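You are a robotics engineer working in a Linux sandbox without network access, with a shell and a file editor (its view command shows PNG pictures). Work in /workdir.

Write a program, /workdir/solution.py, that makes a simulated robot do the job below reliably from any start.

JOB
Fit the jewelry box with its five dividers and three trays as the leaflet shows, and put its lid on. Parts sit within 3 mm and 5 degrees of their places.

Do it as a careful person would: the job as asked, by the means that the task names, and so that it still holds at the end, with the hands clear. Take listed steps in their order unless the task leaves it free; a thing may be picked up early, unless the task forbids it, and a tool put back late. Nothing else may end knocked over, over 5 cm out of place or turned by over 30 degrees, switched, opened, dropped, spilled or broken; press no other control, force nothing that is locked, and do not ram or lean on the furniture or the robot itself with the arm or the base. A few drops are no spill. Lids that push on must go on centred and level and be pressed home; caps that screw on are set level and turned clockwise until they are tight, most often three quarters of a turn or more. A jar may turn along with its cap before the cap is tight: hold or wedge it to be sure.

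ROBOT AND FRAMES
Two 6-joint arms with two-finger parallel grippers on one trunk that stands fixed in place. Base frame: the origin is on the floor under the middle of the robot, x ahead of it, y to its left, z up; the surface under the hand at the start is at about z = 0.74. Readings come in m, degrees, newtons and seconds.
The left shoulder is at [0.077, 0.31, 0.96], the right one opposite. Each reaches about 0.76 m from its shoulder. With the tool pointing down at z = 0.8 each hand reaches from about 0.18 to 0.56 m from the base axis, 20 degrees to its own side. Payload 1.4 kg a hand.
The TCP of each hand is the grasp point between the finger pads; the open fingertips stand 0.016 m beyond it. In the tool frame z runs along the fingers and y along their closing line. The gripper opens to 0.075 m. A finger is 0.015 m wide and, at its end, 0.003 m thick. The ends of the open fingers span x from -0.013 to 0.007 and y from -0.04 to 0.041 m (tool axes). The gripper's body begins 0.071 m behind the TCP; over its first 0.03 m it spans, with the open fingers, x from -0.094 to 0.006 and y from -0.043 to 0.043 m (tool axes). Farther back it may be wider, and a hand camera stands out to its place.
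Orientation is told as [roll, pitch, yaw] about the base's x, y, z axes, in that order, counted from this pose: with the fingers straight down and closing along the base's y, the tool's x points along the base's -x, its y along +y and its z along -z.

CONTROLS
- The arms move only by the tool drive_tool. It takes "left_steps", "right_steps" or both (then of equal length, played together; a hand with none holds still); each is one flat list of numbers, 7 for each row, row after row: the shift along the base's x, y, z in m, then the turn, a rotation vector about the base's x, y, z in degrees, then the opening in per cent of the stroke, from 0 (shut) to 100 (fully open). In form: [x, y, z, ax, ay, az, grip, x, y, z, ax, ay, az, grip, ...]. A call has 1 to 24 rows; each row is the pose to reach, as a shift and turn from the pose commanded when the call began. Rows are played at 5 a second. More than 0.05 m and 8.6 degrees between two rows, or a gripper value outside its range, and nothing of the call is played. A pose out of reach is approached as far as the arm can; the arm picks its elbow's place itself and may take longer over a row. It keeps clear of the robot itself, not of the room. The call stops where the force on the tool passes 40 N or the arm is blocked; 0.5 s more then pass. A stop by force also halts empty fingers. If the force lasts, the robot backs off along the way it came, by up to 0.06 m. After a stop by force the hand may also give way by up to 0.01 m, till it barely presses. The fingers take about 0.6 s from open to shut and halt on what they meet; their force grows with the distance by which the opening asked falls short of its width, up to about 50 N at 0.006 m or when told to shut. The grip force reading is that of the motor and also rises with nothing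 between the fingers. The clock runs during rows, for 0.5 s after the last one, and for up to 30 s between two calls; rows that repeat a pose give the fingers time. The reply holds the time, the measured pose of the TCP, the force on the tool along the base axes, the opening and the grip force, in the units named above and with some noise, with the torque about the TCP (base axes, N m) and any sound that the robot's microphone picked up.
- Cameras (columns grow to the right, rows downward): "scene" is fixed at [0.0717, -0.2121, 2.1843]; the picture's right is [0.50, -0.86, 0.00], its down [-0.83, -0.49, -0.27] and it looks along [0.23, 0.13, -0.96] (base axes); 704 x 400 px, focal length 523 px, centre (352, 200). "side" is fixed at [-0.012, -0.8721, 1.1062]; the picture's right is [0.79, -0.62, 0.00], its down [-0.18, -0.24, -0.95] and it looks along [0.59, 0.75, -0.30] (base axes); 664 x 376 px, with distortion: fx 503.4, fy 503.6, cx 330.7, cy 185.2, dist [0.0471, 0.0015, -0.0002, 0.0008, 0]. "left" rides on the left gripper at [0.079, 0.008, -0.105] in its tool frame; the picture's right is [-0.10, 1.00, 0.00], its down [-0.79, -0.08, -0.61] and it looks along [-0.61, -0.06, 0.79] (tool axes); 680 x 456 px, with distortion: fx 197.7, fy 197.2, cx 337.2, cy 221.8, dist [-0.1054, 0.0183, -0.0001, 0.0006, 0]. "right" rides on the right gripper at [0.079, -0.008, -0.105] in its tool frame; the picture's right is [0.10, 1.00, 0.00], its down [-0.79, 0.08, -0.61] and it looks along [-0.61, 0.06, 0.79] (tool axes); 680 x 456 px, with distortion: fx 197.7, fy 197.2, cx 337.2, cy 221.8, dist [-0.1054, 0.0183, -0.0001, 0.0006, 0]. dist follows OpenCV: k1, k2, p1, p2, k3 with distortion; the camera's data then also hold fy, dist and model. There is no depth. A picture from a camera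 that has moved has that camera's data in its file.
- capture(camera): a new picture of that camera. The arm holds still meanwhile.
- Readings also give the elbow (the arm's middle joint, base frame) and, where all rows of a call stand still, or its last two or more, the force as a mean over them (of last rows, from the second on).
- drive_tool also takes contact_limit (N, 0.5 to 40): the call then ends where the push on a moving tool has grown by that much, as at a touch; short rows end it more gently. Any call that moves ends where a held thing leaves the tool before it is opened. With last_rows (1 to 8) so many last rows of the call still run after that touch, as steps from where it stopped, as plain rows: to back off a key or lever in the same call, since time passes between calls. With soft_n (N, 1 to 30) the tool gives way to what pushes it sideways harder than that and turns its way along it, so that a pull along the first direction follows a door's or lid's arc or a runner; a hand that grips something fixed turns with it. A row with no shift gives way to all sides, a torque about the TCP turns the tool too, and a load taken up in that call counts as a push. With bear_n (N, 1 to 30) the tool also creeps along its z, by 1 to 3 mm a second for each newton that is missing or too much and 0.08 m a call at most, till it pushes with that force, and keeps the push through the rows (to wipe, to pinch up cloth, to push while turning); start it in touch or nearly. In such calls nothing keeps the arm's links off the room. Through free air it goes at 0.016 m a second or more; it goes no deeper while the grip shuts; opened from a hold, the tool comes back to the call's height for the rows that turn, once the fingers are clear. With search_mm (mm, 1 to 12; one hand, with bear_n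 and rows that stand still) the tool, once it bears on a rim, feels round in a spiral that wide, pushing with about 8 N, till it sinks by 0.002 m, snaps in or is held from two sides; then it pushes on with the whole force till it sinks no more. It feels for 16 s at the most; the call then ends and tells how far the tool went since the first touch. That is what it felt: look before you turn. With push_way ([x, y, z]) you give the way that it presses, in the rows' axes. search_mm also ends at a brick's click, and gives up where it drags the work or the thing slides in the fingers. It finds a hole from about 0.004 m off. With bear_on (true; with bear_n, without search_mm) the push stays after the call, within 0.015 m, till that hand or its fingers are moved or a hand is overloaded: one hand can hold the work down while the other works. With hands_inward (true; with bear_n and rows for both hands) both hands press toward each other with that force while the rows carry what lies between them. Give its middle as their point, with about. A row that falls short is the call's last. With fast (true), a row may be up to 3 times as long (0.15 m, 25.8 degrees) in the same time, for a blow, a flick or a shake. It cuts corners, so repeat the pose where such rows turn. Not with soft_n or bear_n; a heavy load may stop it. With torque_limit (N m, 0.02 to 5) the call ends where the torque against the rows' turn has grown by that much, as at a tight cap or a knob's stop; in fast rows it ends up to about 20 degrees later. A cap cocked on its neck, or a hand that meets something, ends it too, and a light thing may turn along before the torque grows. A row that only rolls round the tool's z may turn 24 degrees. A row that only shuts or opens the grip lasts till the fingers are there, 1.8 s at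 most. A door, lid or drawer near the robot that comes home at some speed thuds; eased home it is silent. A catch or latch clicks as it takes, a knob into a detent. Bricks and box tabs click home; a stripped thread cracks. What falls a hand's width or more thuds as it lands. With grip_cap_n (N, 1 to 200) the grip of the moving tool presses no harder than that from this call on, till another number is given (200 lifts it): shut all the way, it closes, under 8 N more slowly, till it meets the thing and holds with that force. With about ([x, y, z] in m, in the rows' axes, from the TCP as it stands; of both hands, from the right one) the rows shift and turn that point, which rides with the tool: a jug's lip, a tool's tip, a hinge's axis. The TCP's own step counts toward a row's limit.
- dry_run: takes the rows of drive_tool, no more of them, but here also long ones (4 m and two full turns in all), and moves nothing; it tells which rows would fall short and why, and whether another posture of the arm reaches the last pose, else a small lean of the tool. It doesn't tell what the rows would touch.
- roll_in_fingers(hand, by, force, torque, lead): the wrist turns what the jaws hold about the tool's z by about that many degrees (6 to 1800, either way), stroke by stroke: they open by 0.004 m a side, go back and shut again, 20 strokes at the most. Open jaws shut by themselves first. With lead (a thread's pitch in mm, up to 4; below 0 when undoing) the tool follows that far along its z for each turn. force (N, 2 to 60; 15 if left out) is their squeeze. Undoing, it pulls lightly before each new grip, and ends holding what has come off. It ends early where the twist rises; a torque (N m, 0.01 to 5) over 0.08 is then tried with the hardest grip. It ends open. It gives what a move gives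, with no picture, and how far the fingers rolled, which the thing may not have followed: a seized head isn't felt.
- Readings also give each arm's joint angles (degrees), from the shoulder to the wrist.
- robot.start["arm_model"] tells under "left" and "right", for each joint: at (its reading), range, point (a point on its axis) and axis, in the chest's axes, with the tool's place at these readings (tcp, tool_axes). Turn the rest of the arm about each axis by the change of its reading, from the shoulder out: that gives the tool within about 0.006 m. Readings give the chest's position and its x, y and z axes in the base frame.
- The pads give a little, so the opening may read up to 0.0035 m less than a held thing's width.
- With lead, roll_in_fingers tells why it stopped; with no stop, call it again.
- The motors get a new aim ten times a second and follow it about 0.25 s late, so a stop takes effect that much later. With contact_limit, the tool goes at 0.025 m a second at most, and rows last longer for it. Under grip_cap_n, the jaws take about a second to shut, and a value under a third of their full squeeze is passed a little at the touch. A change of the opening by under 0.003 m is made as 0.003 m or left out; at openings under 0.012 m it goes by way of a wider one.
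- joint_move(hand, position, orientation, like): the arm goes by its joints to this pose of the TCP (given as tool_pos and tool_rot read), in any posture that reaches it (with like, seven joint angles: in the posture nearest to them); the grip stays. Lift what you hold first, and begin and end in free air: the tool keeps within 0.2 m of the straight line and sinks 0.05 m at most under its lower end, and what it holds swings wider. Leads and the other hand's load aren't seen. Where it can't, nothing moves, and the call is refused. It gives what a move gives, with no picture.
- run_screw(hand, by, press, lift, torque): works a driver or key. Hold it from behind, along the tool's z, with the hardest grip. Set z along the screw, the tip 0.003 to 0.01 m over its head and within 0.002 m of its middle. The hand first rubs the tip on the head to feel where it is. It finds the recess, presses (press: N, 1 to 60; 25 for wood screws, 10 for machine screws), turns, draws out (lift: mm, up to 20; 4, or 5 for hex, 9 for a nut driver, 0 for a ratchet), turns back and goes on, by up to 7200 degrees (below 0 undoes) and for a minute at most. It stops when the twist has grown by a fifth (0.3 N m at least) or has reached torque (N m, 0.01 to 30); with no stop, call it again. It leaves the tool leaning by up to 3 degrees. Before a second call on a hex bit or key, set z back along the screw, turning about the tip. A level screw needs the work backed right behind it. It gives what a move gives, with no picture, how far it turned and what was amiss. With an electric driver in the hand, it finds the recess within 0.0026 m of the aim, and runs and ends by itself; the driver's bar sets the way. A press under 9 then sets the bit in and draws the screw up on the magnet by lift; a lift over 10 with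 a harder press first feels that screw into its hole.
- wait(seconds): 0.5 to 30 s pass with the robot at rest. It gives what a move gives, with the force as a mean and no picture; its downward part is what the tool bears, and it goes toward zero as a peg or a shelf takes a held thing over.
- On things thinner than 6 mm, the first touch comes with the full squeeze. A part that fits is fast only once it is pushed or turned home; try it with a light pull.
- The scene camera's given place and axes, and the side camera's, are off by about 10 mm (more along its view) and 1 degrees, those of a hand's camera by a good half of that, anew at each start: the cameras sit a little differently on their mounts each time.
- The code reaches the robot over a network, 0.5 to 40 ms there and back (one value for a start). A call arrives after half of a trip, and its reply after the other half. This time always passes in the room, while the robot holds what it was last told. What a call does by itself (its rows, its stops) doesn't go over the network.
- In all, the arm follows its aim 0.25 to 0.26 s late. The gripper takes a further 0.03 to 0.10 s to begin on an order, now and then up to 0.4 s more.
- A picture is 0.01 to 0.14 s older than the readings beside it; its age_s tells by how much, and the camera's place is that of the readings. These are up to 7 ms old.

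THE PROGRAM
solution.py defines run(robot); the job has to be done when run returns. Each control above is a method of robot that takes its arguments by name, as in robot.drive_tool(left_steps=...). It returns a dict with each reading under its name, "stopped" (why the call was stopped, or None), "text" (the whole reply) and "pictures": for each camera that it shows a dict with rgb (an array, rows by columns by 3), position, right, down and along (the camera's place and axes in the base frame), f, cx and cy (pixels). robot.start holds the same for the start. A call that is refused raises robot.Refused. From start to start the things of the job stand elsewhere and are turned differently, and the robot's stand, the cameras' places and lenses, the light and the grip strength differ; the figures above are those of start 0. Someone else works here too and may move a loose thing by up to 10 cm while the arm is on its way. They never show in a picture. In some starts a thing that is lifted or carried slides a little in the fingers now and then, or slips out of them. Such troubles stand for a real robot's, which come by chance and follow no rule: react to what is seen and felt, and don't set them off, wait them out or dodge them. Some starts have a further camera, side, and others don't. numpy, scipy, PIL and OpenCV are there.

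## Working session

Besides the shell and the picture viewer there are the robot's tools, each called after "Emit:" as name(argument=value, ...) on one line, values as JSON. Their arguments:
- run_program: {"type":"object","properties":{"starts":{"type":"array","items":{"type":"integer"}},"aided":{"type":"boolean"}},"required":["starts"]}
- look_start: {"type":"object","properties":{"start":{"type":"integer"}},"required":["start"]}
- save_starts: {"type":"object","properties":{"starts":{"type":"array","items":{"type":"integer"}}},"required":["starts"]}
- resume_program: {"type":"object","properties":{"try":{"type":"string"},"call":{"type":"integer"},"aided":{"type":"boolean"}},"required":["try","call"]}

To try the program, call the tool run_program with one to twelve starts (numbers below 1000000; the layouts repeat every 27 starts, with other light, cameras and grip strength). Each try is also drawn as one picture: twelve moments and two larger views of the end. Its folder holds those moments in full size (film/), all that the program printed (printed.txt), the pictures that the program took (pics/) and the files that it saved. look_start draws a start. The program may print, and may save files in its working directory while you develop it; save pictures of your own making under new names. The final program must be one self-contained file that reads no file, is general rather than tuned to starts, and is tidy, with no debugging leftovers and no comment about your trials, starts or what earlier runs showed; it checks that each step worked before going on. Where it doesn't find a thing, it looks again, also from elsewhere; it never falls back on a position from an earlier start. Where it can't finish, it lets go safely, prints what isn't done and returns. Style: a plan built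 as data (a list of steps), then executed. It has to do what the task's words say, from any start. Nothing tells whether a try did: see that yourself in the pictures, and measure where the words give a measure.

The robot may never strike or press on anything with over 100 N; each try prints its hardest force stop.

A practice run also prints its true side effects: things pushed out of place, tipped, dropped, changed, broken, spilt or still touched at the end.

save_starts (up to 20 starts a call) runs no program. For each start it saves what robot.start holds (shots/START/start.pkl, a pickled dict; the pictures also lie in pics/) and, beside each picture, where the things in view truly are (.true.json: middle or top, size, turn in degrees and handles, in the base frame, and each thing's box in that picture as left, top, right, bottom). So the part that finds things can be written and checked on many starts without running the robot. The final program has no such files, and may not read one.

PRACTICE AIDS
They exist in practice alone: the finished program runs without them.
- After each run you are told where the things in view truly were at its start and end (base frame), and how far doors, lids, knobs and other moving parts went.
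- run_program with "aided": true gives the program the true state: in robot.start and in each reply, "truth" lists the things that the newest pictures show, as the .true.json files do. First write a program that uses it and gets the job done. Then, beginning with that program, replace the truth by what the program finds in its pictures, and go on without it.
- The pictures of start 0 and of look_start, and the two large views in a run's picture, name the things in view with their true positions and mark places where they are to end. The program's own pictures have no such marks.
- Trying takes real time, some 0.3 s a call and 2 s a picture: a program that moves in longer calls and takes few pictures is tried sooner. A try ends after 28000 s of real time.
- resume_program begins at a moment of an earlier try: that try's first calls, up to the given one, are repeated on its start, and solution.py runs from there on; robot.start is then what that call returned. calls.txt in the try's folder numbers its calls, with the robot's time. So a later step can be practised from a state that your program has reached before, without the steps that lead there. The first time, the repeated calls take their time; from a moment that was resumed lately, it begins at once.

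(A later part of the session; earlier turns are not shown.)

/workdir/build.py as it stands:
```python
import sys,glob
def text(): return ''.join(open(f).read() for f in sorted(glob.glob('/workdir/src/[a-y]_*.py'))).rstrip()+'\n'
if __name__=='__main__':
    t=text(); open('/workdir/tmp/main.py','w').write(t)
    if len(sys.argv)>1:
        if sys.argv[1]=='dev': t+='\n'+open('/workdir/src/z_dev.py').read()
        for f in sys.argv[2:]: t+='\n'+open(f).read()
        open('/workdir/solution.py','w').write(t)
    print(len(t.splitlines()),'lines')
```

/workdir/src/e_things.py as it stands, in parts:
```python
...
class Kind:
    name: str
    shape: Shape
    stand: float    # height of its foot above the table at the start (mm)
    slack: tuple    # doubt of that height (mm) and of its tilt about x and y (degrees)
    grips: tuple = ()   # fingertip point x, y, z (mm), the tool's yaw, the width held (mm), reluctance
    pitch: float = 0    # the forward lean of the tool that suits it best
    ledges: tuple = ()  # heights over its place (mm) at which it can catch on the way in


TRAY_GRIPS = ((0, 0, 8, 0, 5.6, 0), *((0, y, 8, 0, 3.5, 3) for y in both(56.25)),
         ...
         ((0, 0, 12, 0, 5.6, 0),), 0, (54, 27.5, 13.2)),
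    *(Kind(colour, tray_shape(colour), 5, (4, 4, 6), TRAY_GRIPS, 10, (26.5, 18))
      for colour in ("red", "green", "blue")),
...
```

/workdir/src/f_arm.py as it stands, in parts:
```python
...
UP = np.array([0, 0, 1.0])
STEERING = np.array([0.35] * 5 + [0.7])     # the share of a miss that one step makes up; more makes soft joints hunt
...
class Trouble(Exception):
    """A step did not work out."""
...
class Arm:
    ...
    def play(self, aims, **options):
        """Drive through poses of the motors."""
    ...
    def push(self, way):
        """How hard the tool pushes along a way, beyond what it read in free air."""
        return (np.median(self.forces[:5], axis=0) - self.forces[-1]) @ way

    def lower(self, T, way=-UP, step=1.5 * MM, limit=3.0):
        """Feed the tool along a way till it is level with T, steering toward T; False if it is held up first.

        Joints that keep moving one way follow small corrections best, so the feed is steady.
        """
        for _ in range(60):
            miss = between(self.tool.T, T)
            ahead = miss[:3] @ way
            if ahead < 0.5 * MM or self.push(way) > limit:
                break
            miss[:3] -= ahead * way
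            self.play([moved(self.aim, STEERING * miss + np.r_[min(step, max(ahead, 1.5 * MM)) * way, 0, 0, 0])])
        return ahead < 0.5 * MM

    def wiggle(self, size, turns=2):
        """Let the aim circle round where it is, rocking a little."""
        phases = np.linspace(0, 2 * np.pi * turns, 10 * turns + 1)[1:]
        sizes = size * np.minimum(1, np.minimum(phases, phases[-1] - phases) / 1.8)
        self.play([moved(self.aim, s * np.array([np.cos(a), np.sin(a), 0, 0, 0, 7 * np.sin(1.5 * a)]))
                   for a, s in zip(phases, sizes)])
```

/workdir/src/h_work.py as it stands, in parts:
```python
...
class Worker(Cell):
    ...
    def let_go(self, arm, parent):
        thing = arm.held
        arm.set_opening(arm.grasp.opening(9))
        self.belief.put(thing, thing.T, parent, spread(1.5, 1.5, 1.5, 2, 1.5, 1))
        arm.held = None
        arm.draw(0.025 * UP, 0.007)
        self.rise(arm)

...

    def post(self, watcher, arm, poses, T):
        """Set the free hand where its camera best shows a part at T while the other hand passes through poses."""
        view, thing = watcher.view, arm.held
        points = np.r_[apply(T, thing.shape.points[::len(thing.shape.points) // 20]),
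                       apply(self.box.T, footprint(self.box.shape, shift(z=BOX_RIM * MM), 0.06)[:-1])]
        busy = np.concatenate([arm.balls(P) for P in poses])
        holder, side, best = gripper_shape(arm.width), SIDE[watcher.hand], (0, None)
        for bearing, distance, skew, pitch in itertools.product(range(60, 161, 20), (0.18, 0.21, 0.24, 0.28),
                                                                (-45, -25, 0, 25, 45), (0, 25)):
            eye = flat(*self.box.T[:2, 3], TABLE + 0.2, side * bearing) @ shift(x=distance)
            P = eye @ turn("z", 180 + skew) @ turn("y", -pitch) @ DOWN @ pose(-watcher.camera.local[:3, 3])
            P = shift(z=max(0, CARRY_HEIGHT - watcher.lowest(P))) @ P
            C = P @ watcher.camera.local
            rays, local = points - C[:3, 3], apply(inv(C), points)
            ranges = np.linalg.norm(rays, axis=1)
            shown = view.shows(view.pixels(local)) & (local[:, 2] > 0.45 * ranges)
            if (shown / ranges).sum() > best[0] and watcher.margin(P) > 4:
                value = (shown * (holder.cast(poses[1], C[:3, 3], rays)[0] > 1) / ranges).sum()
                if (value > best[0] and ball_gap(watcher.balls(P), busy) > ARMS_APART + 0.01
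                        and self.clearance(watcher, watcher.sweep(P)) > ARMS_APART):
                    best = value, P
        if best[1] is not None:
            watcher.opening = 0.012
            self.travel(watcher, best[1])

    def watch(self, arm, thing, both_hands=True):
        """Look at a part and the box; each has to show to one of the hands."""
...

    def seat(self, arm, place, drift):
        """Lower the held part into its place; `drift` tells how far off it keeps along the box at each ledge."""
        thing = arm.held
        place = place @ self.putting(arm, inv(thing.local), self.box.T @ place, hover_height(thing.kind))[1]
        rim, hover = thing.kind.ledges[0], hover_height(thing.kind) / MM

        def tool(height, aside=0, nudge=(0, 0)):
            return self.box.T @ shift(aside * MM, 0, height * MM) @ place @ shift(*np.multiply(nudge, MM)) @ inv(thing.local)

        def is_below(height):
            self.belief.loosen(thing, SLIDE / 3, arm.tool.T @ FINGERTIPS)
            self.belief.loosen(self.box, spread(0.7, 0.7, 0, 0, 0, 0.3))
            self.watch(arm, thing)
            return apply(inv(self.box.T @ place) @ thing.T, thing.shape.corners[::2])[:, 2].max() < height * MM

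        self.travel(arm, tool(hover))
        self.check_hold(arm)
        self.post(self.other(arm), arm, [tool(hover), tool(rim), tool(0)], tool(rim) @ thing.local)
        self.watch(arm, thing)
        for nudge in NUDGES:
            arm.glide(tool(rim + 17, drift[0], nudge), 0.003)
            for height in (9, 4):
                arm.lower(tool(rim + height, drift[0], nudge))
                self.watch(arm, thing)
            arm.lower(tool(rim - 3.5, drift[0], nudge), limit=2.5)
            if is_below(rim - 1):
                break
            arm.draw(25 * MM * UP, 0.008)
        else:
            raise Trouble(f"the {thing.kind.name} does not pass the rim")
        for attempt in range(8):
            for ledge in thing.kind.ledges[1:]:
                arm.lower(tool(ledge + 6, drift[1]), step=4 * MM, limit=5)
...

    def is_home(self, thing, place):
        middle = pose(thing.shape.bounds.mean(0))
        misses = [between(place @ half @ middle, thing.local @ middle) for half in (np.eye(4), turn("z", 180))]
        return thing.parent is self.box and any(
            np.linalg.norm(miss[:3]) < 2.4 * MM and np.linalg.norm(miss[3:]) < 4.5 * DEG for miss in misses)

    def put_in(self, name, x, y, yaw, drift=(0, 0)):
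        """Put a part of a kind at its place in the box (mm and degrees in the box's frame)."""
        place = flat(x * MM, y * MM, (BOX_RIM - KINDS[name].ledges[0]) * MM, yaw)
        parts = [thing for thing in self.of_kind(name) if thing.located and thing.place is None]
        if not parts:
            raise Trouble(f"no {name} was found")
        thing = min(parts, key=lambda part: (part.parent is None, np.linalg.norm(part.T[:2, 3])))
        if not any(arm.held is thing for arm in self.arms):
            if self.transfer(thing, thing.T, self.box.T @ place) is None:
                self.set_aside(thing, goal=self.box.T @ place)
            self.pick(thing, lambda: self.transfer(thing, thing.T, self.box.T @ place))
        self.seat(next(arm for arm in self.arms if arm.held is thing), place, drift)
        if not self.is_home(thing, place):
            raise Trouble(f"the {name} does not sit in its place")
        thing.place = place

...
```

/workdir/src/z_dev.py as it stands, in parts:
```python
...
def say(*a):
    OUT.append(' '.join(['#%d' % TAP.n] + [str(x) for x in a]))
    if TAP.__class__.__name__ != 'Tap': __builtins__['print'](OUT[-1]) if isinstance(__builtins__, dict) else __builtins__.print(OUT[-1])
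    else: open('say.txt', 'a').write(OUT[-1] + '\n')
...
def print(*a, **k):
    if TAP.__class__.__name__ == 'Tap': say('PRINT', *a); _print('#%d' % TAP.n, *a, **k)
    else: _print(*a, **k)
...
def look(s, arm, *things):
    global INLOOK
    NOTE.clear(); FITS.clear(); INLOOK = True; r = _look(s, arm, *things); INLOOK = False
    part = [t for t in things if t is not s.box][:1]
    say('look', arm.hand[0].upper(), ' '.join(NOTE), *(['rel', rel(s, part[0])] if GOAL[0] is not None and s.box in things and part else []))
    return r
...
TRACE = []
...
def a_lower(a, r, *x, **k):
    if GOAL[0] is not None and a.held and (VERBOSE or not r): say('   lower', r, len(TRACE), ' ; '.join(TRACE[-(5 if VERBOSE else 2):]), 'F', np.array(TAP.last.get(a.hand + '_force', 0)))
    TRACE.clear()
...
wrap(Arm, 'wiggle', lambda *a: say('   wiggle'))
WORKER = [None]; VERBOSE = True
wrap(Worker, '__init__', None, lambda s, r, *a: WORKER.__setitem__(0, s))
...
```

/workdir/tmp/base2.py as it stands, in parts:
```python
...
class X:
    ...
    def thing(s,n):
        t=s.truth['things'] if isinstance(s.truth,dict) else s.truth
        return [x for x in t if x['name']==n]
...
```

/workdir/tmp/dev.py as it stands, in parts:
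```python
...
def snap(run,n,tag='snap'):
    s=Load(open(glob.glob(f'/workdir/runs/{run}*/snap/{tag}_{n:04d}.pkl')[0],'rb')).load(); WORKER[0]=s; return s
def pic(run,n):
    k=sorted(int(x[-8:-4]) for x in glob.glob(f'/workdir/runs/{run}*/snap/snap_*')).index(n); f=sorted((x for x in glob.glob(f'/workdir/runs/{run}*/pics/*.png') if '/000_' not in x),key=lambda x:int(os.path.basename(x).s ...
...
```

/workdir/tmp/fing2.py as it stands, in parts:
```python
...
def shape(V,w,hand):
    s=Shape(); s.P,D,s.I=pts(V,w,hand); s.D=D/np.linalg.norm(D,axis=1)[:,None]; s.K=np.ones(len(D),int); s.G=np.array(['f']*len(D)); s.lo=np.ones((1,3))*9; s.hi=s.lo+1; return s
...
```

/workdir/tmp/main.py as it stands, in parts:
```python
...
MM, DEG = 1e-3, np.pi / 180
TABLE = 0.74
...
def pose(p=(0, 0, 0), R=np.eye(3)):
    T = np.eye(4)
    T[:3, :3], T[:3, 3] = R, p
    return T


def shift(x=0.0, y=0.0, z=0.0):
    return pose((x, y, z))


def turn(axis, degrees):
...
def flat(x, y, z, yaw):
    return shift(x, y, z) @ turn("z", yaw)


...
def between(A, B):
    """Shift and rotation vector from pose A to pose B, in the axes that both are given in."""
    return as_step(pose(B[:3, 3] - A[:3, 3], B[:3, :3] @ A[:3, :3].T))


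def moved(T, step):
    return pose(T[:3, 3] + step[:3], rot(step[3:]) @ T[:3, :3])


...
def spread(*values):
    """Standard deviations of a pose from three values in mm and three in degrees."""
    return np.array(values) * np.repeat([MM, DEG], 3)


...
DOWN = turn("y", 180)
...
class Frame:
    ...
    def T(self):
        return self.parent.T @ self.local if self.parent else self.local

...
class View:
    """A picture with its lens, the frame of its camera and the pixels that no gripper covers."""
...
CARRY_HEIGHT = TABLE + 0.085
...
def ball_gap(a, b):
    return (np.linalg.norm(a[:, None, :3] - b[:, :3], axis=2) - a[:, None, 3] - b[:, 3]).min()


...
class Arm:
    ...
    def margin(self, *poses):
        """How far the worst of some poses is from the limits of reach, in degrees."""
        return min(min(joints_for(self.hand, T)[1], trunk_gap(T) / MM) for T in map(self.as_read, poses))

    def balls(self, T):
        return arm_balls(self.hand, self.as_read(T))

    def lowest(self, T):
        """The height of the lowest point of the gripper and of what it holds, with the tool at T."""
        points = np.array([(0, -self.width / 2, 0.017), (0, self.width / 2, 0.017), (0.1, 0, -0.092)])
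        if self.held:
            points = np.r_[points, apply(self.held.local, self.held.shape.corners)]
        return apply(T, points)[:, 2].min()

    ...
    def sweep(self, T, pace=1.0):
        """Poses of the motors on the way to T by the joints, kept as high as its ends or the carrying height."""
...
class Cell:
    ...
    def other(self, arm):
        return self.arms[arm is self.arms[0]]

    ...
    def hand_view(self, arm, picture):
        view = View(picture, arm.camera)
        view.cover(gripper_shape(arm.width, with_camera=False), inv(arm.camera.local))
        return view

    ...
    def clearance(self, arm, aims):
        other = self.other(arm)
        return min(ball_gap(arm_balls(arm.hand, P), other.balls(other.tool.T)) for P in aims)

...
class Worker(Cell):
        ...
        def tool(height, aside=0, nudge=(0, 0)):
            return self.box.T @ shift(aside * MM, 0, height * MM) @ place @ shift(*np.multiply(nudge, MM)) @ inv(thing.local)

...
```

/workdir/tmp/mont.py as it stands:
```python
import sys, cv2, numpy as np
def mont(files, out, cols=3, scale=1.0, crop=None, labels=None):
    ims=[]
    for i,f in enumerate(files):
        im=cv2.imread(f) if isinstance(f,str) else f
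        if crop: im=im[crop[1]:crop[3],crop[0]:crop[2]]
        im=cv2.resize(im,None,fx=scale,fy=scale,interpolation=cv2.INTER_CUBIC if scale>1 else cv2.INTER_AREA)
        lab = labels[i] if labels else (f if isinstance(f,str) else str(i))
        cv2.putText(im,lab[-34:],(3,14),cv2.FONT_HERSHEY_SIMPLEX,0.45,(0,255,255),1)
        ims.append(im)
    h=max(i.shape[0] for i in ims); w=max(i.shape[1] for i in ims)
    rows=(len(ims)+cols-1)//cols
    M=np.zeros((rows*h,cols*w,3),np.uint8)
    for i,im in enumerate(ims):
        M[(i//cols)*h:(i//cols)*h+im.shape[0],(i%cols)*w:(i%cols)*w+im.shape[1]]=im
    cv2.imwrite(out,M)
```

View /workdir/tmp/a.png

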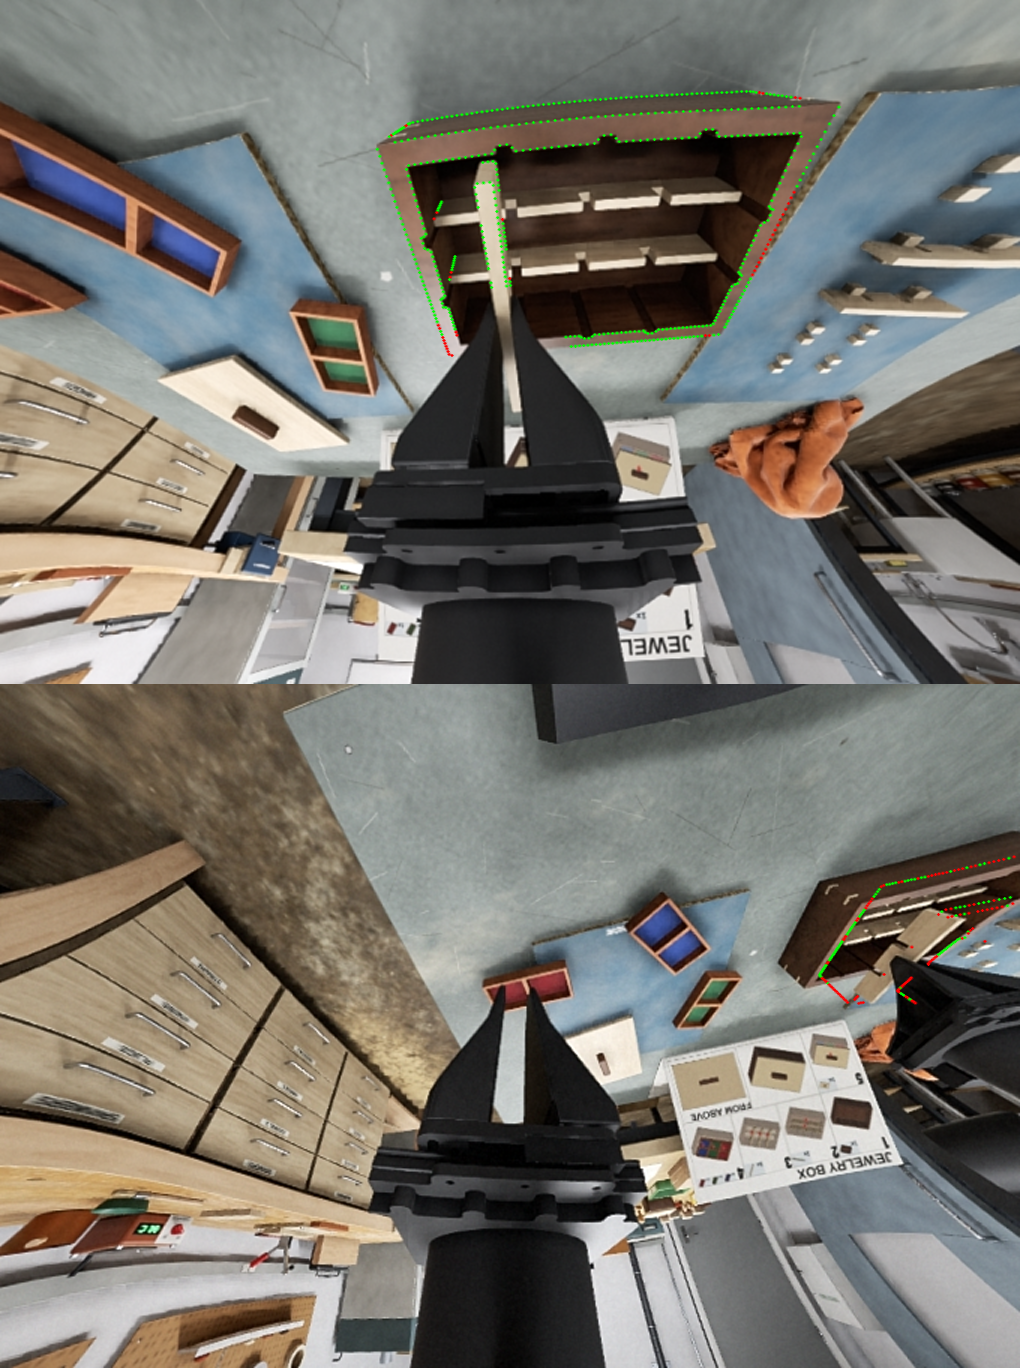

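```bash
cd /workdir; cat > tmp/t_post.py <<'E'
exec(open('tmp/dev.py').read())
s=snap('015',233); L,R=s.arms
R.view=View(pic('015',234),R.camera); R.view=s.hand_view(R,pic('015',234))
print(R.tool.T, L.tool.T)
arm,watcher=L,R; thing=L.held
poses=[L.tool.T,shift(z=-.025)@L.tool.T,shift(z=-.08)@L.tool.T]
busy=np.concatenate([arm.balls(P) for P in poses]); side=-1
for bearing,distance,skew,pitch in itertools.product(range(60,161,20),(0.21,0.28),(-25,25),(0,25)):
    eye = flat(*s.box.T[:2, 3], TABLE + 0.2, side * bearing) @ shift(x=distance)
    P = eye @ turn("z", 180 + skew) @ turn("y", -pitch) @ DOWN @ pose(-watcher.camera.local[:3, 3])
    P = shift(z=max(0, CARRY_HEIGHT - watcher.lowest(P))) @ P
    m=watcher.margin(P)
    if m>4: print(bearing,distance,skew,pitch,P[:3,3]/MM,'%.0f'%m,'%.0f %.0f'%(ball_gap(watcher.balls(P),busy)/MM,s.clearance(watcher,watcher.sweep(P))/MM))
E
python tmp/t_post.py; sed -n '126,200p' runs/015_start0/say.txt | grep -v "lower True" | cut -c1-200 | head -40
```

```text
[[-0.9  0.3  0.2  0.2]
 [ 0.3  0.9 -0.1 -0.5]
 [-0.2 -0.  -1.   1. ]
 [ 0.   0.   0.   1. ]] [[-1.   0.   0.1  0.4]
 [-0.   1.  -0.  -0. ]
 [-0.1 -0.  -1.   0.9]
 [ 0.   0.   0.   1. ]]
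60 0.21 -25 0 [508.3 -86.7 842. ] 9 -78 -73
60 0.21 -25 25 [504.7 -46.  871.1] 21 -74 -74
60 0.28 -25 25 [ 539.7 -106.6  871.1] 9 -20 -20
80 0.21 -25 0 [ 469.5 -109.5  842. ] 20 -89 -84
80 0.21 -25 25 [480.1 -70.  871.1] 41 -84 -84
80 0.21 25 0 [ 401.  -133.3  842. ] 21 -41 -40
80 0.21 25 25 [377.5 -99.8 871.1] 15 -38 -38
80 0.28 -25 0 [ 481.7 -178.4  842. ] 24 -24 -22
80 0.28 -25 25 [ 492.3 -138.9  871.1] 38 -21 -21
80 0.28 25 0 [ 413.1 -202.3  842. ] 10 18 18
100 0.21 -25 0 [ 425.3 -117.6  842. ] 27 -84 -79
100 0.21 -25 25 [448.7 -84.1 871.1] 53 -79 -79
100 0.21 25 0 [ 352.7 -116.6  842. ] 39 -56 -46
100 0.21 25 25 [342.1 -77.1 871.1] 43 -55 -55
100 0.28 -25 0 [ 413.1 -186.5  842. ] 33 -14 -12
100 0.28 -25 25 [ 436.6 -153.   871.1] 54 -12 -12
100 0.28 25 0 [ 340.5 -185.5  842. ] 39 9 14
100 0.28 25 25 [ 330.  -146.   871.1] 33 10 10
120 0.21 -25 0 [ 380.9 -110.1  842. ] 32 -67 -64
120 0.21 -25 25 [414.4 -86.7 871.1] 60 -64 -64
120 0.21 25 0 [313.1 -84.3 842. ] 39 -86 -64
120 0.21 25 25 [316.6 -43.6 871.1] 56 -82 -82
120 0.28 -25 0 [ 345.9 -170.7  842. ] 39 -3 -3
120 0.28 -25 25 [ 379.4 -147.3  871.1] 51 0 0
120 0.28 25 0 [ 278.1 -145.   842. ] 44 -21 -15
120 0.28 25 25 [ 281.6 -104.2  871.1] 42 -20 -20
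140 0.21 -25 0 [341.8 -87.9 842. ] 35 -67 -65
140 0.21 -25 25 [381.3 -77.3 871.1] 60 -61 -61
140 0.21 25 0 [286.9 -40.5 842. ] 36 -51 -69
140 0.21 25 25 [304.2  -3.4 871.1] 59 -51 -73
140 0.28 -25 0 [ 288.2 -132.9  842. ] 30 -8 -3
140 0.28 -25 25 [ 327.7 -122.3  871.1] 33 -6 -6
140 0.28 25 0 [233.3 -85.5 842. ] 21 -24 -41
140 0.28 25 25 [250.5 -48.4 871.1] 24 -25 -42
160 0.21 -25 0 [312.7 -53.7 842. ] 37 -62 -57
160 0.21 -25 25 [353.4 -57.2 871.1] 54 -68 -68
160 0.21 25 0 [277.3   9.7 842. ] 32 -61 -79
160 0.21 25 25 [306.2  38.6 871.1] 44 -18 -75
#305 look L short:0.87/61/s2
#305 hold [ 2.3 -0.2 -2.9 -0.7 -0.4 -0.2] w 5.6
#307 look L short:0.83/73/s0
#307 hold [ 3.  -0.1 -3.9 -0.7  0.2 -0.2] w 5.6
#308 look L short:0.86/74/s0 box:0.94/518/s11 rel [-1.6 -1.7 77.4  0.1  0.2  0. ]
#309 look R box:X0.23/137/s2 short:X0.30/47/s3 rel [-1.6 -1.7 77.4  0.1  0.2  0. ]
#318 look L short:0.96/74/s0 box:0.95/505/s6 rel [ 1.3 -0.2 63.5  0.1 -0.2 -0.1]
#319 look R box:X0.23/136/s2 short:X0.33/44/s7 rel [ 1.3 -0.2 63.5  0.1 -0.2 -0.1]
#324 look L short:0.96/69/s0 box:0.96/510/s1 rel [ 0.9 -0.1 57.7  0.1 -0.2 -0. ]
#325 look R box:X0.23/136/s2 short:X0.26/42/s1 rel [ 0.9 -0.1 57.7  0.1 -0.2 -0. ]
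#330 look L short:0.95/61/s0 box:0.96/506/s0 rel [ 0.2 -0.6 51.1 -0.  -0.  -0. ]
#331 look R box:X0.45/136/s31 short:X0.31/39/s6 rel [ 0.2 -0.6 51.1 -0.  -0.  -0. ]
#354    lower False 2 0.1,0.2,1.2|0.2 f0.4 ; 0.0,0.5,0.7|-0.0 f6.1 F [-0.8 -1.   6.4]
#355 look L short:- box:0.83/356/s0 rel [-0.1  0.3  1.1 -0.  -0.1 -0. ]
#356 look R box:X0.27/131/s11 short:- rel [-0.1  0.3  1.1 -0.  -0.1 -0. ]
#356 PRINT fit the right short divider: the short does not show where it should
#360 survey box(425,22,-89) board(528,315,83) board(508,-312,93) short(457,323,83) short(505,318,83) red(420,-478,6) green(532,-195,75) blue(383,-285,129) lid(635,-370,12)
#360 ==== put_in ('short', 45, 0, 90) t=356 real=420
#363 look L short:0.93/72/s0
#363 hold [ 2.7 -0.1 -4.7 -0.6 -0.7 -0.4] w 5.6
#364 look L short:0.90/73/s0 box:0.94/509/s0 rel [-4.4 -4.8 79.8 -0.6  0.2 -0.5]
#365 look R box:X0.23/138/s2 short:X0.24/41/s0 rel [-4.4 -4.8 79.8 -0.6  0.2 -0.5]
#374 look L short:0.97/70/s0 box:0.97/505/s1 rel [ 0.3 -0.7 61.9 -0.1 -0.2 -0.2]
#375 look R box:X0.23/137/s3 short:X0.29/42/s0 rel [ 0.3 -0.7 61.9 -0.1 -0.2 -0.2]
#378 look L short:0.99/68/s0 box:0.97/511/s1 rel [ 0.  -0.5 57.3 -0.  -0.2  0.1]
#379 look R box:X0.26/137/s3 short:X0.30/40/s2 rel [ 0.  -0.5 57.3 -0.  -0.2  0.1]
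#386 look L short:0.94/65/s0 box:0.96/508/s0 rel [ 0.5  0.4 50.9  0.1 -0.1  0.1]
#387 look R box:X0.44/137/s30 short:X0.37/38/s4 rel [ 0.5  0.4 50.9  0.1 -0.1  0.1]
#409    lower False 2 0.7,0.2,2.3|-0.0 f0.2 ; 0.3,-0.2,0.9|0.0 f7.2 F [ 0.3 -1.3  6.9]
#410 look L short:- box:0.82/358/s0 rel [ 0.3 -0.   1.1  0.2 -0.3 -0.1]
#411 look R box:X0.25/132/s4 short:- rel [ 0.3 -0.   1.1  0.2 -0.3 -0.1]
#411 PRINT fit the right short divider: the short does not show where it should
#414 PRINT not done: fit the right short divider; fit the middle short divider; fit the left short divider; put the red tray on the left; put the green tray in the middle; put the blue tray on the rig
#414 PRINT end t=412 real=484
```

```bash
cd /workdir; cp src/h_work.py tmp/h_work_with_post.py; python - <<'E'
p='src/f_arm.py'; s=open(p).read()
a=s.index('    def lower('); b=s.index('    def wiggle(')
s=s[:a]+'''    def lower(self, T, way=-UP, step=1.5 * MM, limit=3.0, patience=0):
        """Feed the tool along a way till it is level with T, steering toward T; False if it is held up first.

        Joints that keep moving one way follow small corrections best, so the feed is steady. Once the
        tool pushes with the limit, it only steers, for as many steps as its patience lasts.
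        """
        for _ in range(60):
            miss = between(self.tool.T, T)
            ahead, excess = miss[:3] @ way, self.push(way) - limit
            patience -= excess > -1 if excess > 0 or feed <= 0 else 0
            if ahead < 0.5 * MM or patience < 0:
                break
            miss[:3] -= ahead * way
            feed = min(step, max(ahead, 1.5 * MM)) if excess <= 0 else -min(excess, 3) * 0.3 * MM
            self.play([moved(self.aim, STEERING * miss + np.r_[feed * way, 0, 0, 0])])
        return ahead < 0.5 * MM

'''.replace("patience -= excess > -1 if excess > 0 or feed <= 0 else 0","patience -= excess > 0")+s[b:]
open(p,'w').write(s)

p='src/e_things.py'; s=open(p).read()
s=s.replace('''it can catch on the way in
''','''it can catch on the way in
    leeway: float = 5   # how far off along the box it may seem to sit (mm); grooves and walls hold most parts closer
''')
s=s.replace("TRAY_GRIPS, 10, (26.5, 18))","TRAY_GRIPS, 10, (26.5, 18), 2.4)")
open(p,'w').write(s)

p='src/h_work.py'; s=open(p).read()
a=s.index('    def post('); b=s.index('    def seat(')
s=s[:a]+'''    def watch(self, arm, thing):
        """Look at the box and at a part that is on its way into it."""
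        seen = self.look(arm, thing, self.box) if thing is arm.held else self.look(arm, self.box, thing)
        if not seen[self.box] or seen[thing] is False:
            raise Trouble(f"the {thing.kind.name if seen[self.box] else 'box'} does not show where it should")

'''+s[b:]
s=s.replace('''        self.post(self.other(arm), arm, [tool(hover), tool(rim), tool(0)], tool(rim) @ thing.local)
''','')
s=s.replace("drift[0], nudge), limit=2.5)","drift[0], nudge), limit=2.5, patience=4)")
a=s.index('    def is_home('); b=s.index('    def put_in(')
s=s[:a]+'''    def is_home(self, thing, place):
        middle = pose(thing.shape.bounds.mean(0))
        misses = [between(place @ half @ middle, thing.local @ middle) for half in (np.eye(4), turn("z", 180))]
        return thing.parent is self.box and any(
            (abs(miss) < spread(thing.kind.leeway, 5, 2.4, 4.5, 4.5, 4.5)).all() for miss in misses)

'''+s[b:]
s=s.replace("spread(1.5, 1.5, 1.5, 2, 1.5, 1))\n        arm.held = None","spread(0.8, 0.8, 1.5, 2, 1, 0.7))\n        arm.held = None")
open(p,'w').write(s)
p='src/z_dev.py'; s=open(p).read()
s=s.replace("VERBOSE = True","VERBOSE = False")
s=s.replace("if GOAL[0] is not None and a.held and (VERBOSE or not r): say('   lower', r, len(TRACE), ' ; '.join(TRACE[-(5 if VERBOSE else 2):])","if GOAL[0] is not None and a.held and (VERBOSE or not r or k.get('patience')): say('   lower', r, len(TRACE), ' ; '.join(TRACE[-(7 if k.get('patience') else 2):])")
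open(p,'w').write(s)
E
python build.py dev; head -12 runs/015_start0/calls.txt | cut -c1-150
```

```text
1536 lines
1 2.2 s drive_tool
2 5.6 s drive_tool
3 5.6 s capture
4 17.1 s drive_tool
5 17.1 s capture
6 23.1 s drive_tool
7 27.9 s drive_tool
8 27.9 s capture
9 34.2 s drive_tool
10 39.6 s drive_tool
11 40.7 s drive_tool
12 40.8 s capture
```

Emit:
run_program(starts=[0,11,5], aided=true)

```text
start 0: the program ran to its end; ended at 290 s after 181 calls; force stops 0; side effects: jewelry long is still touched; picture: runs/016_start0/film.png
truly, at the start (base frame, m): jewelry box middle [0.486, -0.009, 0.771], turned -102.0 degrees; long divider middle [0.557, 0.311, 0.763], turned -97.0 degrees; long divider middle [0.604, 0.306, 0.763], turned -97.0 degrees; short divider middle [0.414, 0.328, 0.763], turned -97.0 degrees; short divider middle [0.461, 0.322, 0.763], turned -97.0 degrees; short divider middle [0.509, 0.317, 0.763], turned -97.0 degrees; red-lined tray middle [0.432, -0.477, 0.756], turned -172.0 degrees; green-lined tray middle [0.54, -0.197, 0.758], turned -105.0 degrees; blue-lined tray middle [0.392, -0.286, 0.758], turned -50.0 degrees; jewelry box lid middle [0.648, -0.368, 0.766], turned 12.0 degrees; tray board middle [0.52, -0.313, 0.744], turned -87.0 degrees; divider board middle [0.533, 0.314, 0.749], turned -97.0 degrees
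truly, at the end (base frame, m): jewelry box middle [0.271, 0.47, 0.949], turned 24.0 degrees; long divider middle [0.26, 0.488, 0.957], turned -155.0 degrees; long divider middle [0.605, 0.306, 0.763], turned -97.0 degrees; short divider middle [0.414, 0.328, 0.763], turned -97.0 degrees; short divider middle [0.461, 0.322, 0.763], turned -97.0 degrees; short divider middle [0.509, 0.317, 0.763], turned -97.0 degrees; red-lined tray middle [0.432, -0.477, 0.756], turned -172.0 degrees; green-lined tray middle [0.54, -0.197, 0.758], turned -105.0 degrees; blue-lined tray middle [0.392, -0.286, 0.758], turned -50.0 degrees; jewelry box lid middle [0.648, -0.368, 0.766], turned 12.0 degrees; tray board middle [0.52, -0.313, 0.744], turned -87.0 degrees; divider board middle [0.533, 0.314, 0.749], turned -97.0 degrees
#5 find the things: the box is not where it was
#111 fit the far long divider: the long does not show where it should
#172 fit the far long divider: the box does not show where it should
#179 fit the far long divider: the box does not show where it should
#181 not done: fit the far long divider; fit the near long divider; fit the right short divider; fit the middle short divider; fit the left short divider; put the red tray on the left; put the green tray in the middle; put the blue tray on the right; put the lid on
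#181 end t=290 real=306

start 11: the program ran to its end; ended at 624 s after 595 calls; force stops 0; side effects: jewelry lid is still touched; picture: runs/016_start11/film.png
truly, at the start (base frame, m): jewelry box middle [0.498, 0.061, 0.771], turned -88.0 degrees; long divider middle [0.561, 0.401, 0.763], turned -87.0 degrees; long divider middle [0.609, 0.403, 0.763], turned -87.0 degrees; short divider middle [0.418, 0.395, 0.763], turned -87.0 degrees; short divider middle [0.466, 0.397, 0.763], turned -87.0 degrees; short divider middle [0.513, 0.399, 0.763], turned -87.0 degrees; red-lined tray middle [0.38, -0.322, 0.758], turned 36.0 degrees; green-lined tray middle [0.291, -0.048, 0.749], turned 23.0 degrees; blue-lined tray middle [0.454, -0.219, 0.758], turned -91.0 degrees; jewelry box lid middle [0.616, -0.303, 0.766], turned 92.0 degrees; tray board middle [0.536, -0.22, 0.744], turned -91.0 degrees; divider board middle [0.537, 0.4, 0.749], turned -87.0 degrees
truly, at the end (base frame, m): jewelry box middle [0.402, 0.037, 0.771], turned -80.0 degrees; long divider middle [0.423, 0.04, 0.762], turned 100.0 degrees; long divider middle [0.382, 0.033, 0.762], turned -80.0 degrees; short divider middle [0.41, -0.007, 0.762], turned -170.0 degrees; short divider middle [0.402, 0.037, 0.762], turned -170.0 degrees; short divider middle [0.394, 0.081, 0.762], turned -170.0 degrees; red-lined tray middle [0.391, 0.096, 0.785], turned 100.0 degrees; green-lined tray middle [0.402, 0.035, 0.785], turned -80.0 degrees; blue-lined tray middle [0.412, -0.023, 0.785], turned -80.0 degrees; jewelry box lid middle [0.243, -0.506, 0.949], turned 160.0 degrees; divider board middle [0.527, 0.399, 0.749], turned -88.0 degrees
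#579 put the lid on: the box does not show where it should
#586 put the lid on: the box does not show where it should
#593 put the lid on: the box does not show where it should
#595 not done: put the lid on
#595 end t=624 real=600

start 5: the program ran to its end; ended at 628 s after 619 calls; force stops 0; side effects: none; picture: runs/016_start5/film.png
truly, at the start (base frame, m): jewelry box middle [0.495, 0.058, 0.771], turned -68.0 degrees; long divider middle [0.544, 0.35, 0.763], turned -91.0 degrees; long divider middle [0.592, 0.349, 0.763], turned -91.0 degrees; short divider middle [0.4, 0.353, 0.763], turned -91.0 degrees; short divider middle [0.448, 0.352, 0.763], turned -91.0 degrees; short divider middle [0.496, 0.351, 0.763], turned -91.0 degrees; red-lined tray middle [0.38, -0.426, 0.754], turned 101.0 degrees; green-lined tray middle [0.474, -0.148, 0.758], turned -113.0 degrees; blue-lined tray middle [0.415, -0.291, 0.758], turned 37.0 degrees; jewelry box lid middle [0.631, -0.359, 0.766], turned -48.0 degrees; tray board middle [0.517, -0.258, 0.744], turned -95.0 degrees; divider board middle [0.52, 0.351, 0.749], turned -91.0 degrees
truly, at the end (base frame, m): jewelry box middle [0.407, 0.039, 0.771], turned -100.0 degrees; long divider middle [0.428, 0.036, 0.762], turned 80.0 degrees; long divider middle [0.387, 0.043, 0.762], turned 80.0 degrees; short divider middle [0.4, -0.006, 0.762], turned 170.0 degrees; short divider middle [0.408, 0.039, 0.762], turned 170.0 degrees; short divider middle [0.415, 0.083, 0.762], turned 170.0 degrees; red-lined tray middle [0.417, 0.098, 0.785], turned -100.0 degrees; green-lined tray middle [0.408, 0.037, 0.785], turned -100.0 degrees; blue-lined tray middle [0.396, -0.02, 0.785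], turned 80.0 degrees; jewelry box lid middle [0.444, -0.285, 0.766], turned 36.0 degrees; divider board middle [0.522, 0.351, 0.749], turned -91.0 degrees; tray board middle [0.517, -0.258, 0.744], turned -95.0 degrees
#606 put the lid on: the box does not show where it should
#614 put the lid on: the box does not show where it should
#618 put the lid on: the right arm stopped: stopped in row 24 (right hand): the held thing left the tool; the commanded pose is now the measured one
#619 not done: put the lid on
#619 end t=628 real=608
```

```bash
cd /workdir; cut -c1-250 runs/016_start0/say.txt | grep -v "^#.. look L long.*short" | head -60
```

```text
#3 survey box(438,-13,-101) board(478,305,84) board(478,-315,95) long(548,293,85) long(503,305,84) short(360,315,85) short(408,312,85) short(455,307,85) red(398,-485,8) green(498,-200,76) blue(353,-292,131) lid(605,-370,14)
#5 look L box:X0.47/492/s7
#5   rematch box:X0.49/492/s5
#5 PRINT find the things: the box is not where it was
#7 survey box(439,-15,-101) board(477,305,84) board(477,-315,95) long(547,294,85) long(502,305,84) short(360,315,85) short(407,312,85) short(455,307,85) red(397,-485,8) green(497,-200,76) blue(352,-292,131) lid(605,-370,14)
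#14 survey box(438,-13,-101) board(477,305,84) board(477,-315,95) long(548,293,85) long(502,305,84) short(360,315,85) short(408,313,85) short(455,308,85) red(398,-485,8) green(498,-200,76) blue(353,-292,131) lid(605,-370,14)
#16 look L box:X0.47/493/s5
#16   rematch box:0.86/458/s5
#19 look R box:0.97/483/s5
#19 slide [481.5 -12.1] -104 -> [420.  20.] -90
#19 approach box left pitch 10 roll 0 w 10.3 cost 0.0 [481.5 -12.1 742.1] -104
#23 look L box:0.89/318/s2
#25 look L box:0.84/326/s7
#35 look L box:0.76/292/s1
#36 gripped w 10.7 miss [ 0.4 -0.3  1.1 -0.1 -0.   0.1] err [-2.7  8.8 -3.5  0.8  2.3 -0.4]
#41 look L box:0.89/336/s0
#41 box at [426.4  11.8 741.9] -91
#41 ==== put_in ('long', 0, 20.5, 0) t=91 real=79
#41 approach long left pitch 0 roll 0 w 5.6 cost 0.0 [540.3 303.5 749. ] 84
#57 gripped w 5.2 miss [ 2.   0.2  1.1  0.7 -0.   0. ] err [-5.9  1.7 -3.  -0.9  1.3  0.9]
#60 look L long:0.97/91/s0
#60 hold [-2.  -0.1 -0.9 -0.8  0.3 -0.4] w 5.2
#63 look L long:0.94/114/s0
#63 hold [-1.8 -0.2 -0.2 -0.8  1.  -0.4] w 5.2
#64 look L long:0.93/115/s0 box:0.92/336/s1 rel [-1.1  2.2 80.7  0.   1.9  0.3]
#70 look L long:0.93/116/s0 box:0.93/318/s9 rel [ 0.9 -2.3 60.5 -0.3  0.5 -0.1]
#74 look L long:0.94/114/s0 box:0.93/315/s3 rel [ 0.8 -0.4 56.8  0.   0.2 -0.1]
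#80    lower True 6 1.0,-0.5,55.1|-0.2 f0.9 ; 0.9,0.3,54.1|-0.1 f0.0 ; 0.6,-0.1,51.9|-0.1 f0.8 ; 1.7,1.1,52.7|-0.1 f0.2 ; 0.8,-0.5,51.2|-0.0 f0.6 ; 0.9,-0.5,50.7|-0.0 f0.7 F [-0.5 -0.4  0.1]
#81 look L long:0.94/117/s0 box:0.91/315/s1 rel [ 1.2 -0.1 51.1 -0.1 -0.  -0.1]
#82    lower False 1 1.7,0.7,49.2|-0.1 f5.4 F [ 1.3 -0.7  4.8]
#82    lower False 0  F [ 1.3 -0.7  4.8]
#83 look L long:0.97/117/s0 box:0.91/312/s2 rel [ 1.8  0.6 49.5 -0.  -0.1 -0.1]
#83    wiggle
#86    lower False 3 4.7,1.8,45.8|0.0 f4.2 ; 3.9,2.1,42.1|0.0 f5.5 F [0.5 0.7 4.9]
#86    lower False 0  F [0.5 0.7 4.9]
#87 look L long:0.95/117/s2 box:0.90/299/s4 rel [ 3.5  3.1 42.3  0.3 -1.8  0.2]
#88    wiggle
#92    lower False 5 0.6,-0.6,42.2|-0.2 f5.0 ; 0.5,-0.9,39.2|-0.2 f5.3 F [-0.3  0.9  4.7]
#92    lower False 0  F [-0.3  0.9  4.7]
#93 look L long:0.92/116/s4 box:0.88/304/s1 rel [ 0.9 -0.2 38.5 -0.5 -1.3 -0.2]
#93    wiggle
#94    lower False 1 3.2,3.3,35.1|0.3 f5.1 F [ 2.9 -0.9  4.5]
#94    lower False 0  F [ 2.9 -0.9  4.5]
#95 look L long:0.86/115/s3 box:0.93/296/s6 rel [ 4.7  2.5 34.5  0.5 -2.8  0.2]
#96    wiggle
#100    lower False 5 2.3,-0.6,35.0|-0.2 f2.1 ; 2.6,-0.0,33.0|-0.1 f5.2 F [-2.7  3.9  4.6]
#100    lower False 0  F [-2.7  3.9  4.6]
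#101 look L long:0.84/119/s4 box:0.92/294/s4 rel [ 1.3  0.5 33.4 -0.1 -2.8 -0.1]
#101    wiggle
#104    lower False 3 3.2,1.5,29.6|-0.1 f4.5 ; 3.1,1.4,26.3|-0.1 f5.5 F [-1.5  3.   4.9]
#104    lower False 0  F [-1.5  3.   4.9]
#105 look L long:0.65/118/s4 box:0.94/284/s1 rel [ 4.7  1.9 26.3 -0.1 -2.8 -0.1]
#106    wiggle
#110    lower False 5 2.1,0.2,26.0|-0.1 f4.7 ; 1.9,0.1,21.9|-0.2 f6.4 F [-3.2  2.9  5.8]
#110    lower False 0  F [-3.2  2.9  5.8]
#111 look L long:X0.52/118/s3 box:0.93/279/s0 rel [ 2.   0.5 22.1 -0.2 -0.9 -0.2]
#111 PRINT fit the far long divider: the long does not show where it should
#115 survey box(422,30,-89) board(526,317,82) board(503,-305,93) long(598,309,83) short(407,331,83) short(454,326,83) short(502,320,83) red(415,-470,5) green(525,-190,75) blue(378,-278,129) lid(628,-365,12)
#115 ==== put_in ('long', 0, 20.5, 0) t=188 real=182
#118 look L long:0.84/118/s5
```

```bash
cd /workdir; grep -v "look" runs/016_start11/say.txt | cut -c1-240 | grep -v "hold\|approach\|survey"; tail -22 runs/016_start11/say.txt | cut -c1-200
```

```text
#8 slide [500.2  67.1] -88 -> [400.  45.] -78
#25 gripped w 10.6 miss [ 1.   0.6  1.9  0.  -0.1  0.2] err [ 1.7 -2.7 -0.5 -2.9 -4.7 -0.4]
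#30 box at [406.5  46.5 740.2] -79
#30 ==== put_in ('long', 0, 20.5, 0) t=57 real=48
#48 gripped w 5.3 miss [ 1.3 -0.  -1.2 -0.1 -0.1 -0.1] err [-0.4 -0.7  3.4 -1.1 -5.1 -1.5]
#73    lower True 5 -0.3,-1.0,54.8|0.1 f0.2 ; -0.0,-0.4,54.9|0.1 f1.5 ; 0.5,0.4,54.1|0.1 f0.8 ; 1.5,-1.1,51.6|-0.2 f-0.4 ; -0.1,-0.0,49.8|-0.1 f0.3 F [ 0.3  0.1 -0.2]
#89    lower False 3 -0.1,-0.1,1.2|-0.0 f1.7 ; -0.2,0.2,-0.1|-0.0 f4.1 F [-3.4  0.9  3.6]
#94 truth [('long ', -0.5, 20.4, 22.0, 0)]
#94 ==== put_in ('long', 0, -20.5, 0) t=124 real=110
#110 gripped w 5.3 miss [-2.6  1.8 -3.2 -0.7  0.4  0.4] err [-6.4 -1.5  7.8 -0.1 -5.3 -1.2]
#134    lower True 4 0.0,-0.2,54.6|-0.0 f1.4 ; -0.4,-0.3,52.5|-0.0 f1.0 ; -0.6,0.3,52.3|-0.0 f0.6 ; 0.1,0.1,50.7|-0.0 f1.1 F [-0.6 -1.1  0.7]
#150    lower False 3 -0.8,0.5,0.6|0.1 f3.9 ; -0.8,0.4,0.3|0.1 f5.6 F [ 0.5 -1.5  5.2]
#155 truth [('long ', 0.5, 20.2, 22.0, 0), ('long ', 0.5, -20.4, 22.0, 0)]
#155 ==== put_in ('short', 45, 0, 90) t=175 real=164
#171 gripped w 5.3 miss [ 0.4  0.5 -0.5  0.  -0.3  0.3] err [12.2  1.5  2.9 -0.9 -4.  -0.8]
#198    lower True 8 -0.3,1.3,55.9|-0.1 f1.2 ; 0.3,0.4,54.3|-0.2 f2.0 ; 0.1,0.3,54.1|-0.1 f2.7 ; 0.4,-0.5,54.0|-0.2 f2.3 ; 0.4,-0.4,53.6|-0.2 f4.4 ; 0.0,-0.6,52.0|-0.1 f1.1 ; 0.1,-0.4,50.0|-0.1 f0.3 F [-1.8  1.6  0.1]
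#221    lower False 2 -0.3,-0.2,1.9|0.0 f1.1 ; -0.4,0.7,0.5|0.1 f6.2 F [ 0.3 -1.   6. ]
#226 truth [('long ', 0.5, 20.2, 22.0, 0), ('long ', 0.5, -20.4, 22.0, 0), ('short', 44.7, 0.2, 22.0, 0)]
#226 ==== put_in ('short', 0, 0, 90) t=238 real=222
#242 gripped w 5.3 miss [ 1.2  0.6  1.6  0.1 -0.1 -0.1] err [10.4  1.9  1.7 -1.3 -4.1 -0.4]
#267    lower True 6 -0.2,-0.4,55.5|-0.1 f-1.4 ; -0.6,0.1,54.5|-0.1 f0.0 ; -0.1,-0.1,53.2|-0.1 f-0.4 ; -0.1,0.1,52.7|-0.1 f0.3 ; -0.0,-0.6,51.6|-0.1 f0.8 ; 0.1,-0.2,48.5|-0.1 f-1.9 F [-1.2  1.4 -1. ]
#290    lower False 2 -0.3,0.4,1.8|0.0 f-0.2 ; 0.2,-0.0,1.4|0.0 f4.7 F [-3.7  1.4  5.6]
#295 truth [('long ', 0.5, 20.2, 22.0, 0), ('long ', 0.5, -20.4, 22.0, 0), ('short', 44.7, 0.2, 22.0, 0), ('short', 0.0, 0.0, 22.0, 0)]
#295 ==== put_in ('short', -45, 0, 90) t=295 real=280
#310 gripped w 5.3 miss [ 1.1  0.2  2.   0.3 -0.5 -0. ] err [ 7.9  3.  -0.1 -1.6 -4.4 -0.2]
#335    lower True 5 -0.4,0.5,55.9|-0.3 f1.3 ; -0.4,0.3,55.7|-0.3 f2.0 ; -0.4,0.0,53.1|0.2 f0.6 ; -0.4,0.0,51.6|0.2 f1.7 ; 0.1,-0.8,48.1|0.1 f-0.4 F [-0.3 -0.9 -0.2]
#359    lower False 3 0.3,-0.2,1.8|-0.1 f3.7 ; 0.0,-0.0,1.4|-0.1 f6.7 F [-3.7  1.6  6.9]
#364 truth [('long ', 0.5, 20.2, 22.0, 0), ('long ', 0.5, -20.4, 22.0, 0), ('short', 44.7, 0.2, 22.0, 0), ('short', 0.0, 0.0, 22.0, 0), ('short', -44.5, 0.7, 22.0, 0)]
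#364 ==== put_in ('red', -59.8, 0, 0, (4, 0)) t=352 real=343
#379 gripped w 4.9 miss [-0.5 -1.7  0.8  0.4  0.2  0.1] err [-0.3 10.4 -5.4  0.3  1.4 -3.6]
#402    lower True 5 4.8,-0.2,27.3|-0.0 f-0.9 ; 4.0,0.8,26.7|0.0 f0.0 ; 3.7,-0.7,24.3|0.1 f-1.0 ; 3.4,0.1,23.7|0.1 f0.5 ; 3.2,0.3,23.5|0.1 f0.4 F [0.8 1.  0.2]
#418    lower False 4 0.3,-0.0,0.2|-0.1 f1.3 ; 0.9,0.5,-1.0|-0.2 f9.5 F [2.1 2.5 9.3]
#423 truth [('long ', 0.5, 20.2, 22.0, 0), ('long ', 0.5, -20.4, 22.0, 0), ('short', 44.7, 0.2, 22.0, 0), ('short', 0.0, 0.0, 22.0, 0), ('short', -44.7, -0.2, 22.0, 0), ('red-l', -60.0, -0.6, 45.0, 0)]
#423 ==== put_in ('green', 0, 0, 0, (4, 4)) t=407 real=397
#444 gripped w 4.9 miss [-1.   0.3 -0.5  0.1 -0.   0.1] err [-2.7 -6.4 -1.2 -3.7 -2.6 -0.2]
#469    lower True 5 5.1,-0.1,27.8|-0.2 f-0.5 ; 4.4,0.9,27.7|-0.3 f-0.6 ; 4.3,0.1,26.4|-0.2 f0.8 ; 4.6,0.9,24.9|-0.2 f-0.5 ; 5.0,0.5,23.4|-0.2 f0.7 F [-0.4  0.3  1.5]
#483    lower False 4 0.4,0.1,0.4|0.2 f0.9 ; 0.6,-0.4,0.1|0.1 f6.1 F [ 0.6 -0.4  6.9]
#488 truth [('long ', 0.5, 20.2, 22.0, 0), ('long ', 0.5, -20.4, 22.0, 0), ('short', 44.7, 0.2, 22.0, 0), ('short', 0.0, 0.0, 22.0, 0), ('short', -44.7, -0.2, 22.0, 0), ('red-l', -60.0, -0.6, 45.0, 0), ('green', 2.0, -0.3, 45.0, 0)]
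#488 ==== put_in ('blue', 59.8, 0, 0, (-3, 0.5)) t=479 real=461
#503 gripped w 4.9 miss [ 2.2 -0.8  0.2  0.1  0.3  0.3] err [ 1.7  3.  -7.4 -1.5  2.  -3.2]
#528    lower True 5 -2.7,0.5,28.8|-0.4 f-1.0 ; -1.8,-0.1,26.2|-0.5 f-0.5 ; -2.0,0.1,24.2|-0.5 f0.2 ; -2.9,1.1,24.3|-0.4 f-0.7 ; -2.5,0.2,23.1|-0.4 f-0.3 F [0.3 0.2 0.5]
#532    lower False 3 -1.0,-0.1,18.4|0.2 f2.9 ; -0.2,0.3,18.3|0.2 f5.4 F [2.4 0.1 6.2]
#532    lower False 0  F [2.4 0.1 6.2]
#532    lower False 0  F [2.4 0.1 6.2]
#533    wiggle
#536    lower False 2 -2.1,0.4,17.8|0.4 f2.8 ; -1.6,0.7,17.1|0.1 f5.1 F [ 0.3 -0.8  5.9]
#536    lower False 0  F [ 0.3 -0.8  5.9]
#536    lower False 0  F [ 0.3 -0.8  5.9]
#538    wiggle
#550    lower False 2 0.3,-0.4,1.1|-0.1 f-0.7 ; 0.1,-0.4,0.5|-0.0 f6.3 F [0.8 2.  7.1]
#555 truth [('long ', 0.7, 21.2, 22.0, 0), ('long ', 0.5, -20.4, 22.0, 0), ('short', 44.7, 0.2, 22.0, 0), ('short', 0.0, 0.0, 22.0, 0), ('short', -44.7, -0.2, 22.0, 0), ('red-l', -60.0, -0.6, 45.0, 0), ('green', 2.0, -0.3, 45.0, 0), ('blue-
#555 ==== put_in ('lid', 0, 0, 0) t=546 real=530
#571 gripped w 14.8 miss [ 0.4 -0.7 -0.8  0.3 -0.2  0.2] err [ 4.6  9.1 -4.2 -0.7  0.8 -3.4]
#579 PRINT put the lid on: the box does not show where it should
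#582 ==== put_in ('lid', 0, 0, 0) t=587 real=565
#586 PRINT put the lid on: the box does not show where it should
#589 ==== put_in ('lid', 0, 0, 0) t=606 real=585
#593 PRINT put the lid on: the box does not show where it should
#595 PRINT not done: put the lid on
#595 PRINT end t=624 real=600
#570 look R lid:0.79/184/s0
#571 gripped w 14.8 miss [ 0.4 -0.7 -0.8  0.3 -0.2  0.2] err [ 4.6  9.1 -4.2 -0.7  0.8 -3.4]
#574 look R lid:0.91/153/s0
#574 hold [-0.1 -0.1  0.2  0.6  0.1  0.1] w 13.7
#578 look R lid:0.93/150/s0
#578 hold [ 0.1 -0.1  0.2  0.6  0.1  0.1] w 13.7
#579 look R lid:0.95/151/s0 box:- rel [ 4.6 -3.3 26.2 -0.9 -1.1 -0.9]
#579 PRINT put the lid on: the box does not show where it should
#582 survey box(406,47,-79) board(531,395,92) board(537,-213,88)
#582 ==== put_in ('lid', 0, 0, 0) t=587 real=565
#585 look R lid:0.94/151/s0
#585 hold [ 0.1 -0.1  0.2  0.5  0.1  0.2] w 13.7
#586 look R lid:0.94/151/s0 box:- rel [ 3.6 -2.9 32.  -0.5 -0.6 -0.6]
#586 PRINT put the lid on: the box does not show where it should
#589 survey box(406,45,-79) board(529,395,92) board(537,-213,88)
#589 ==== put_in ('lid', 0, 0, 0) t=606 real=585
#592 look R lid:0.93/151/s0
#592 hold [ 0.2 -0.1  0.2  0.5  0.1  0.2] w 13.7
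#593 look R lid:0.94/151/s0 box:- rel [ 3.9 -2.9 31.1 -0.6 -0.7 -0.8]
#593 PRINT put the lid on: the box does not show where it should
#595 PRINT not done: put the lid on
#595 PRINT end t=624 real=600
```

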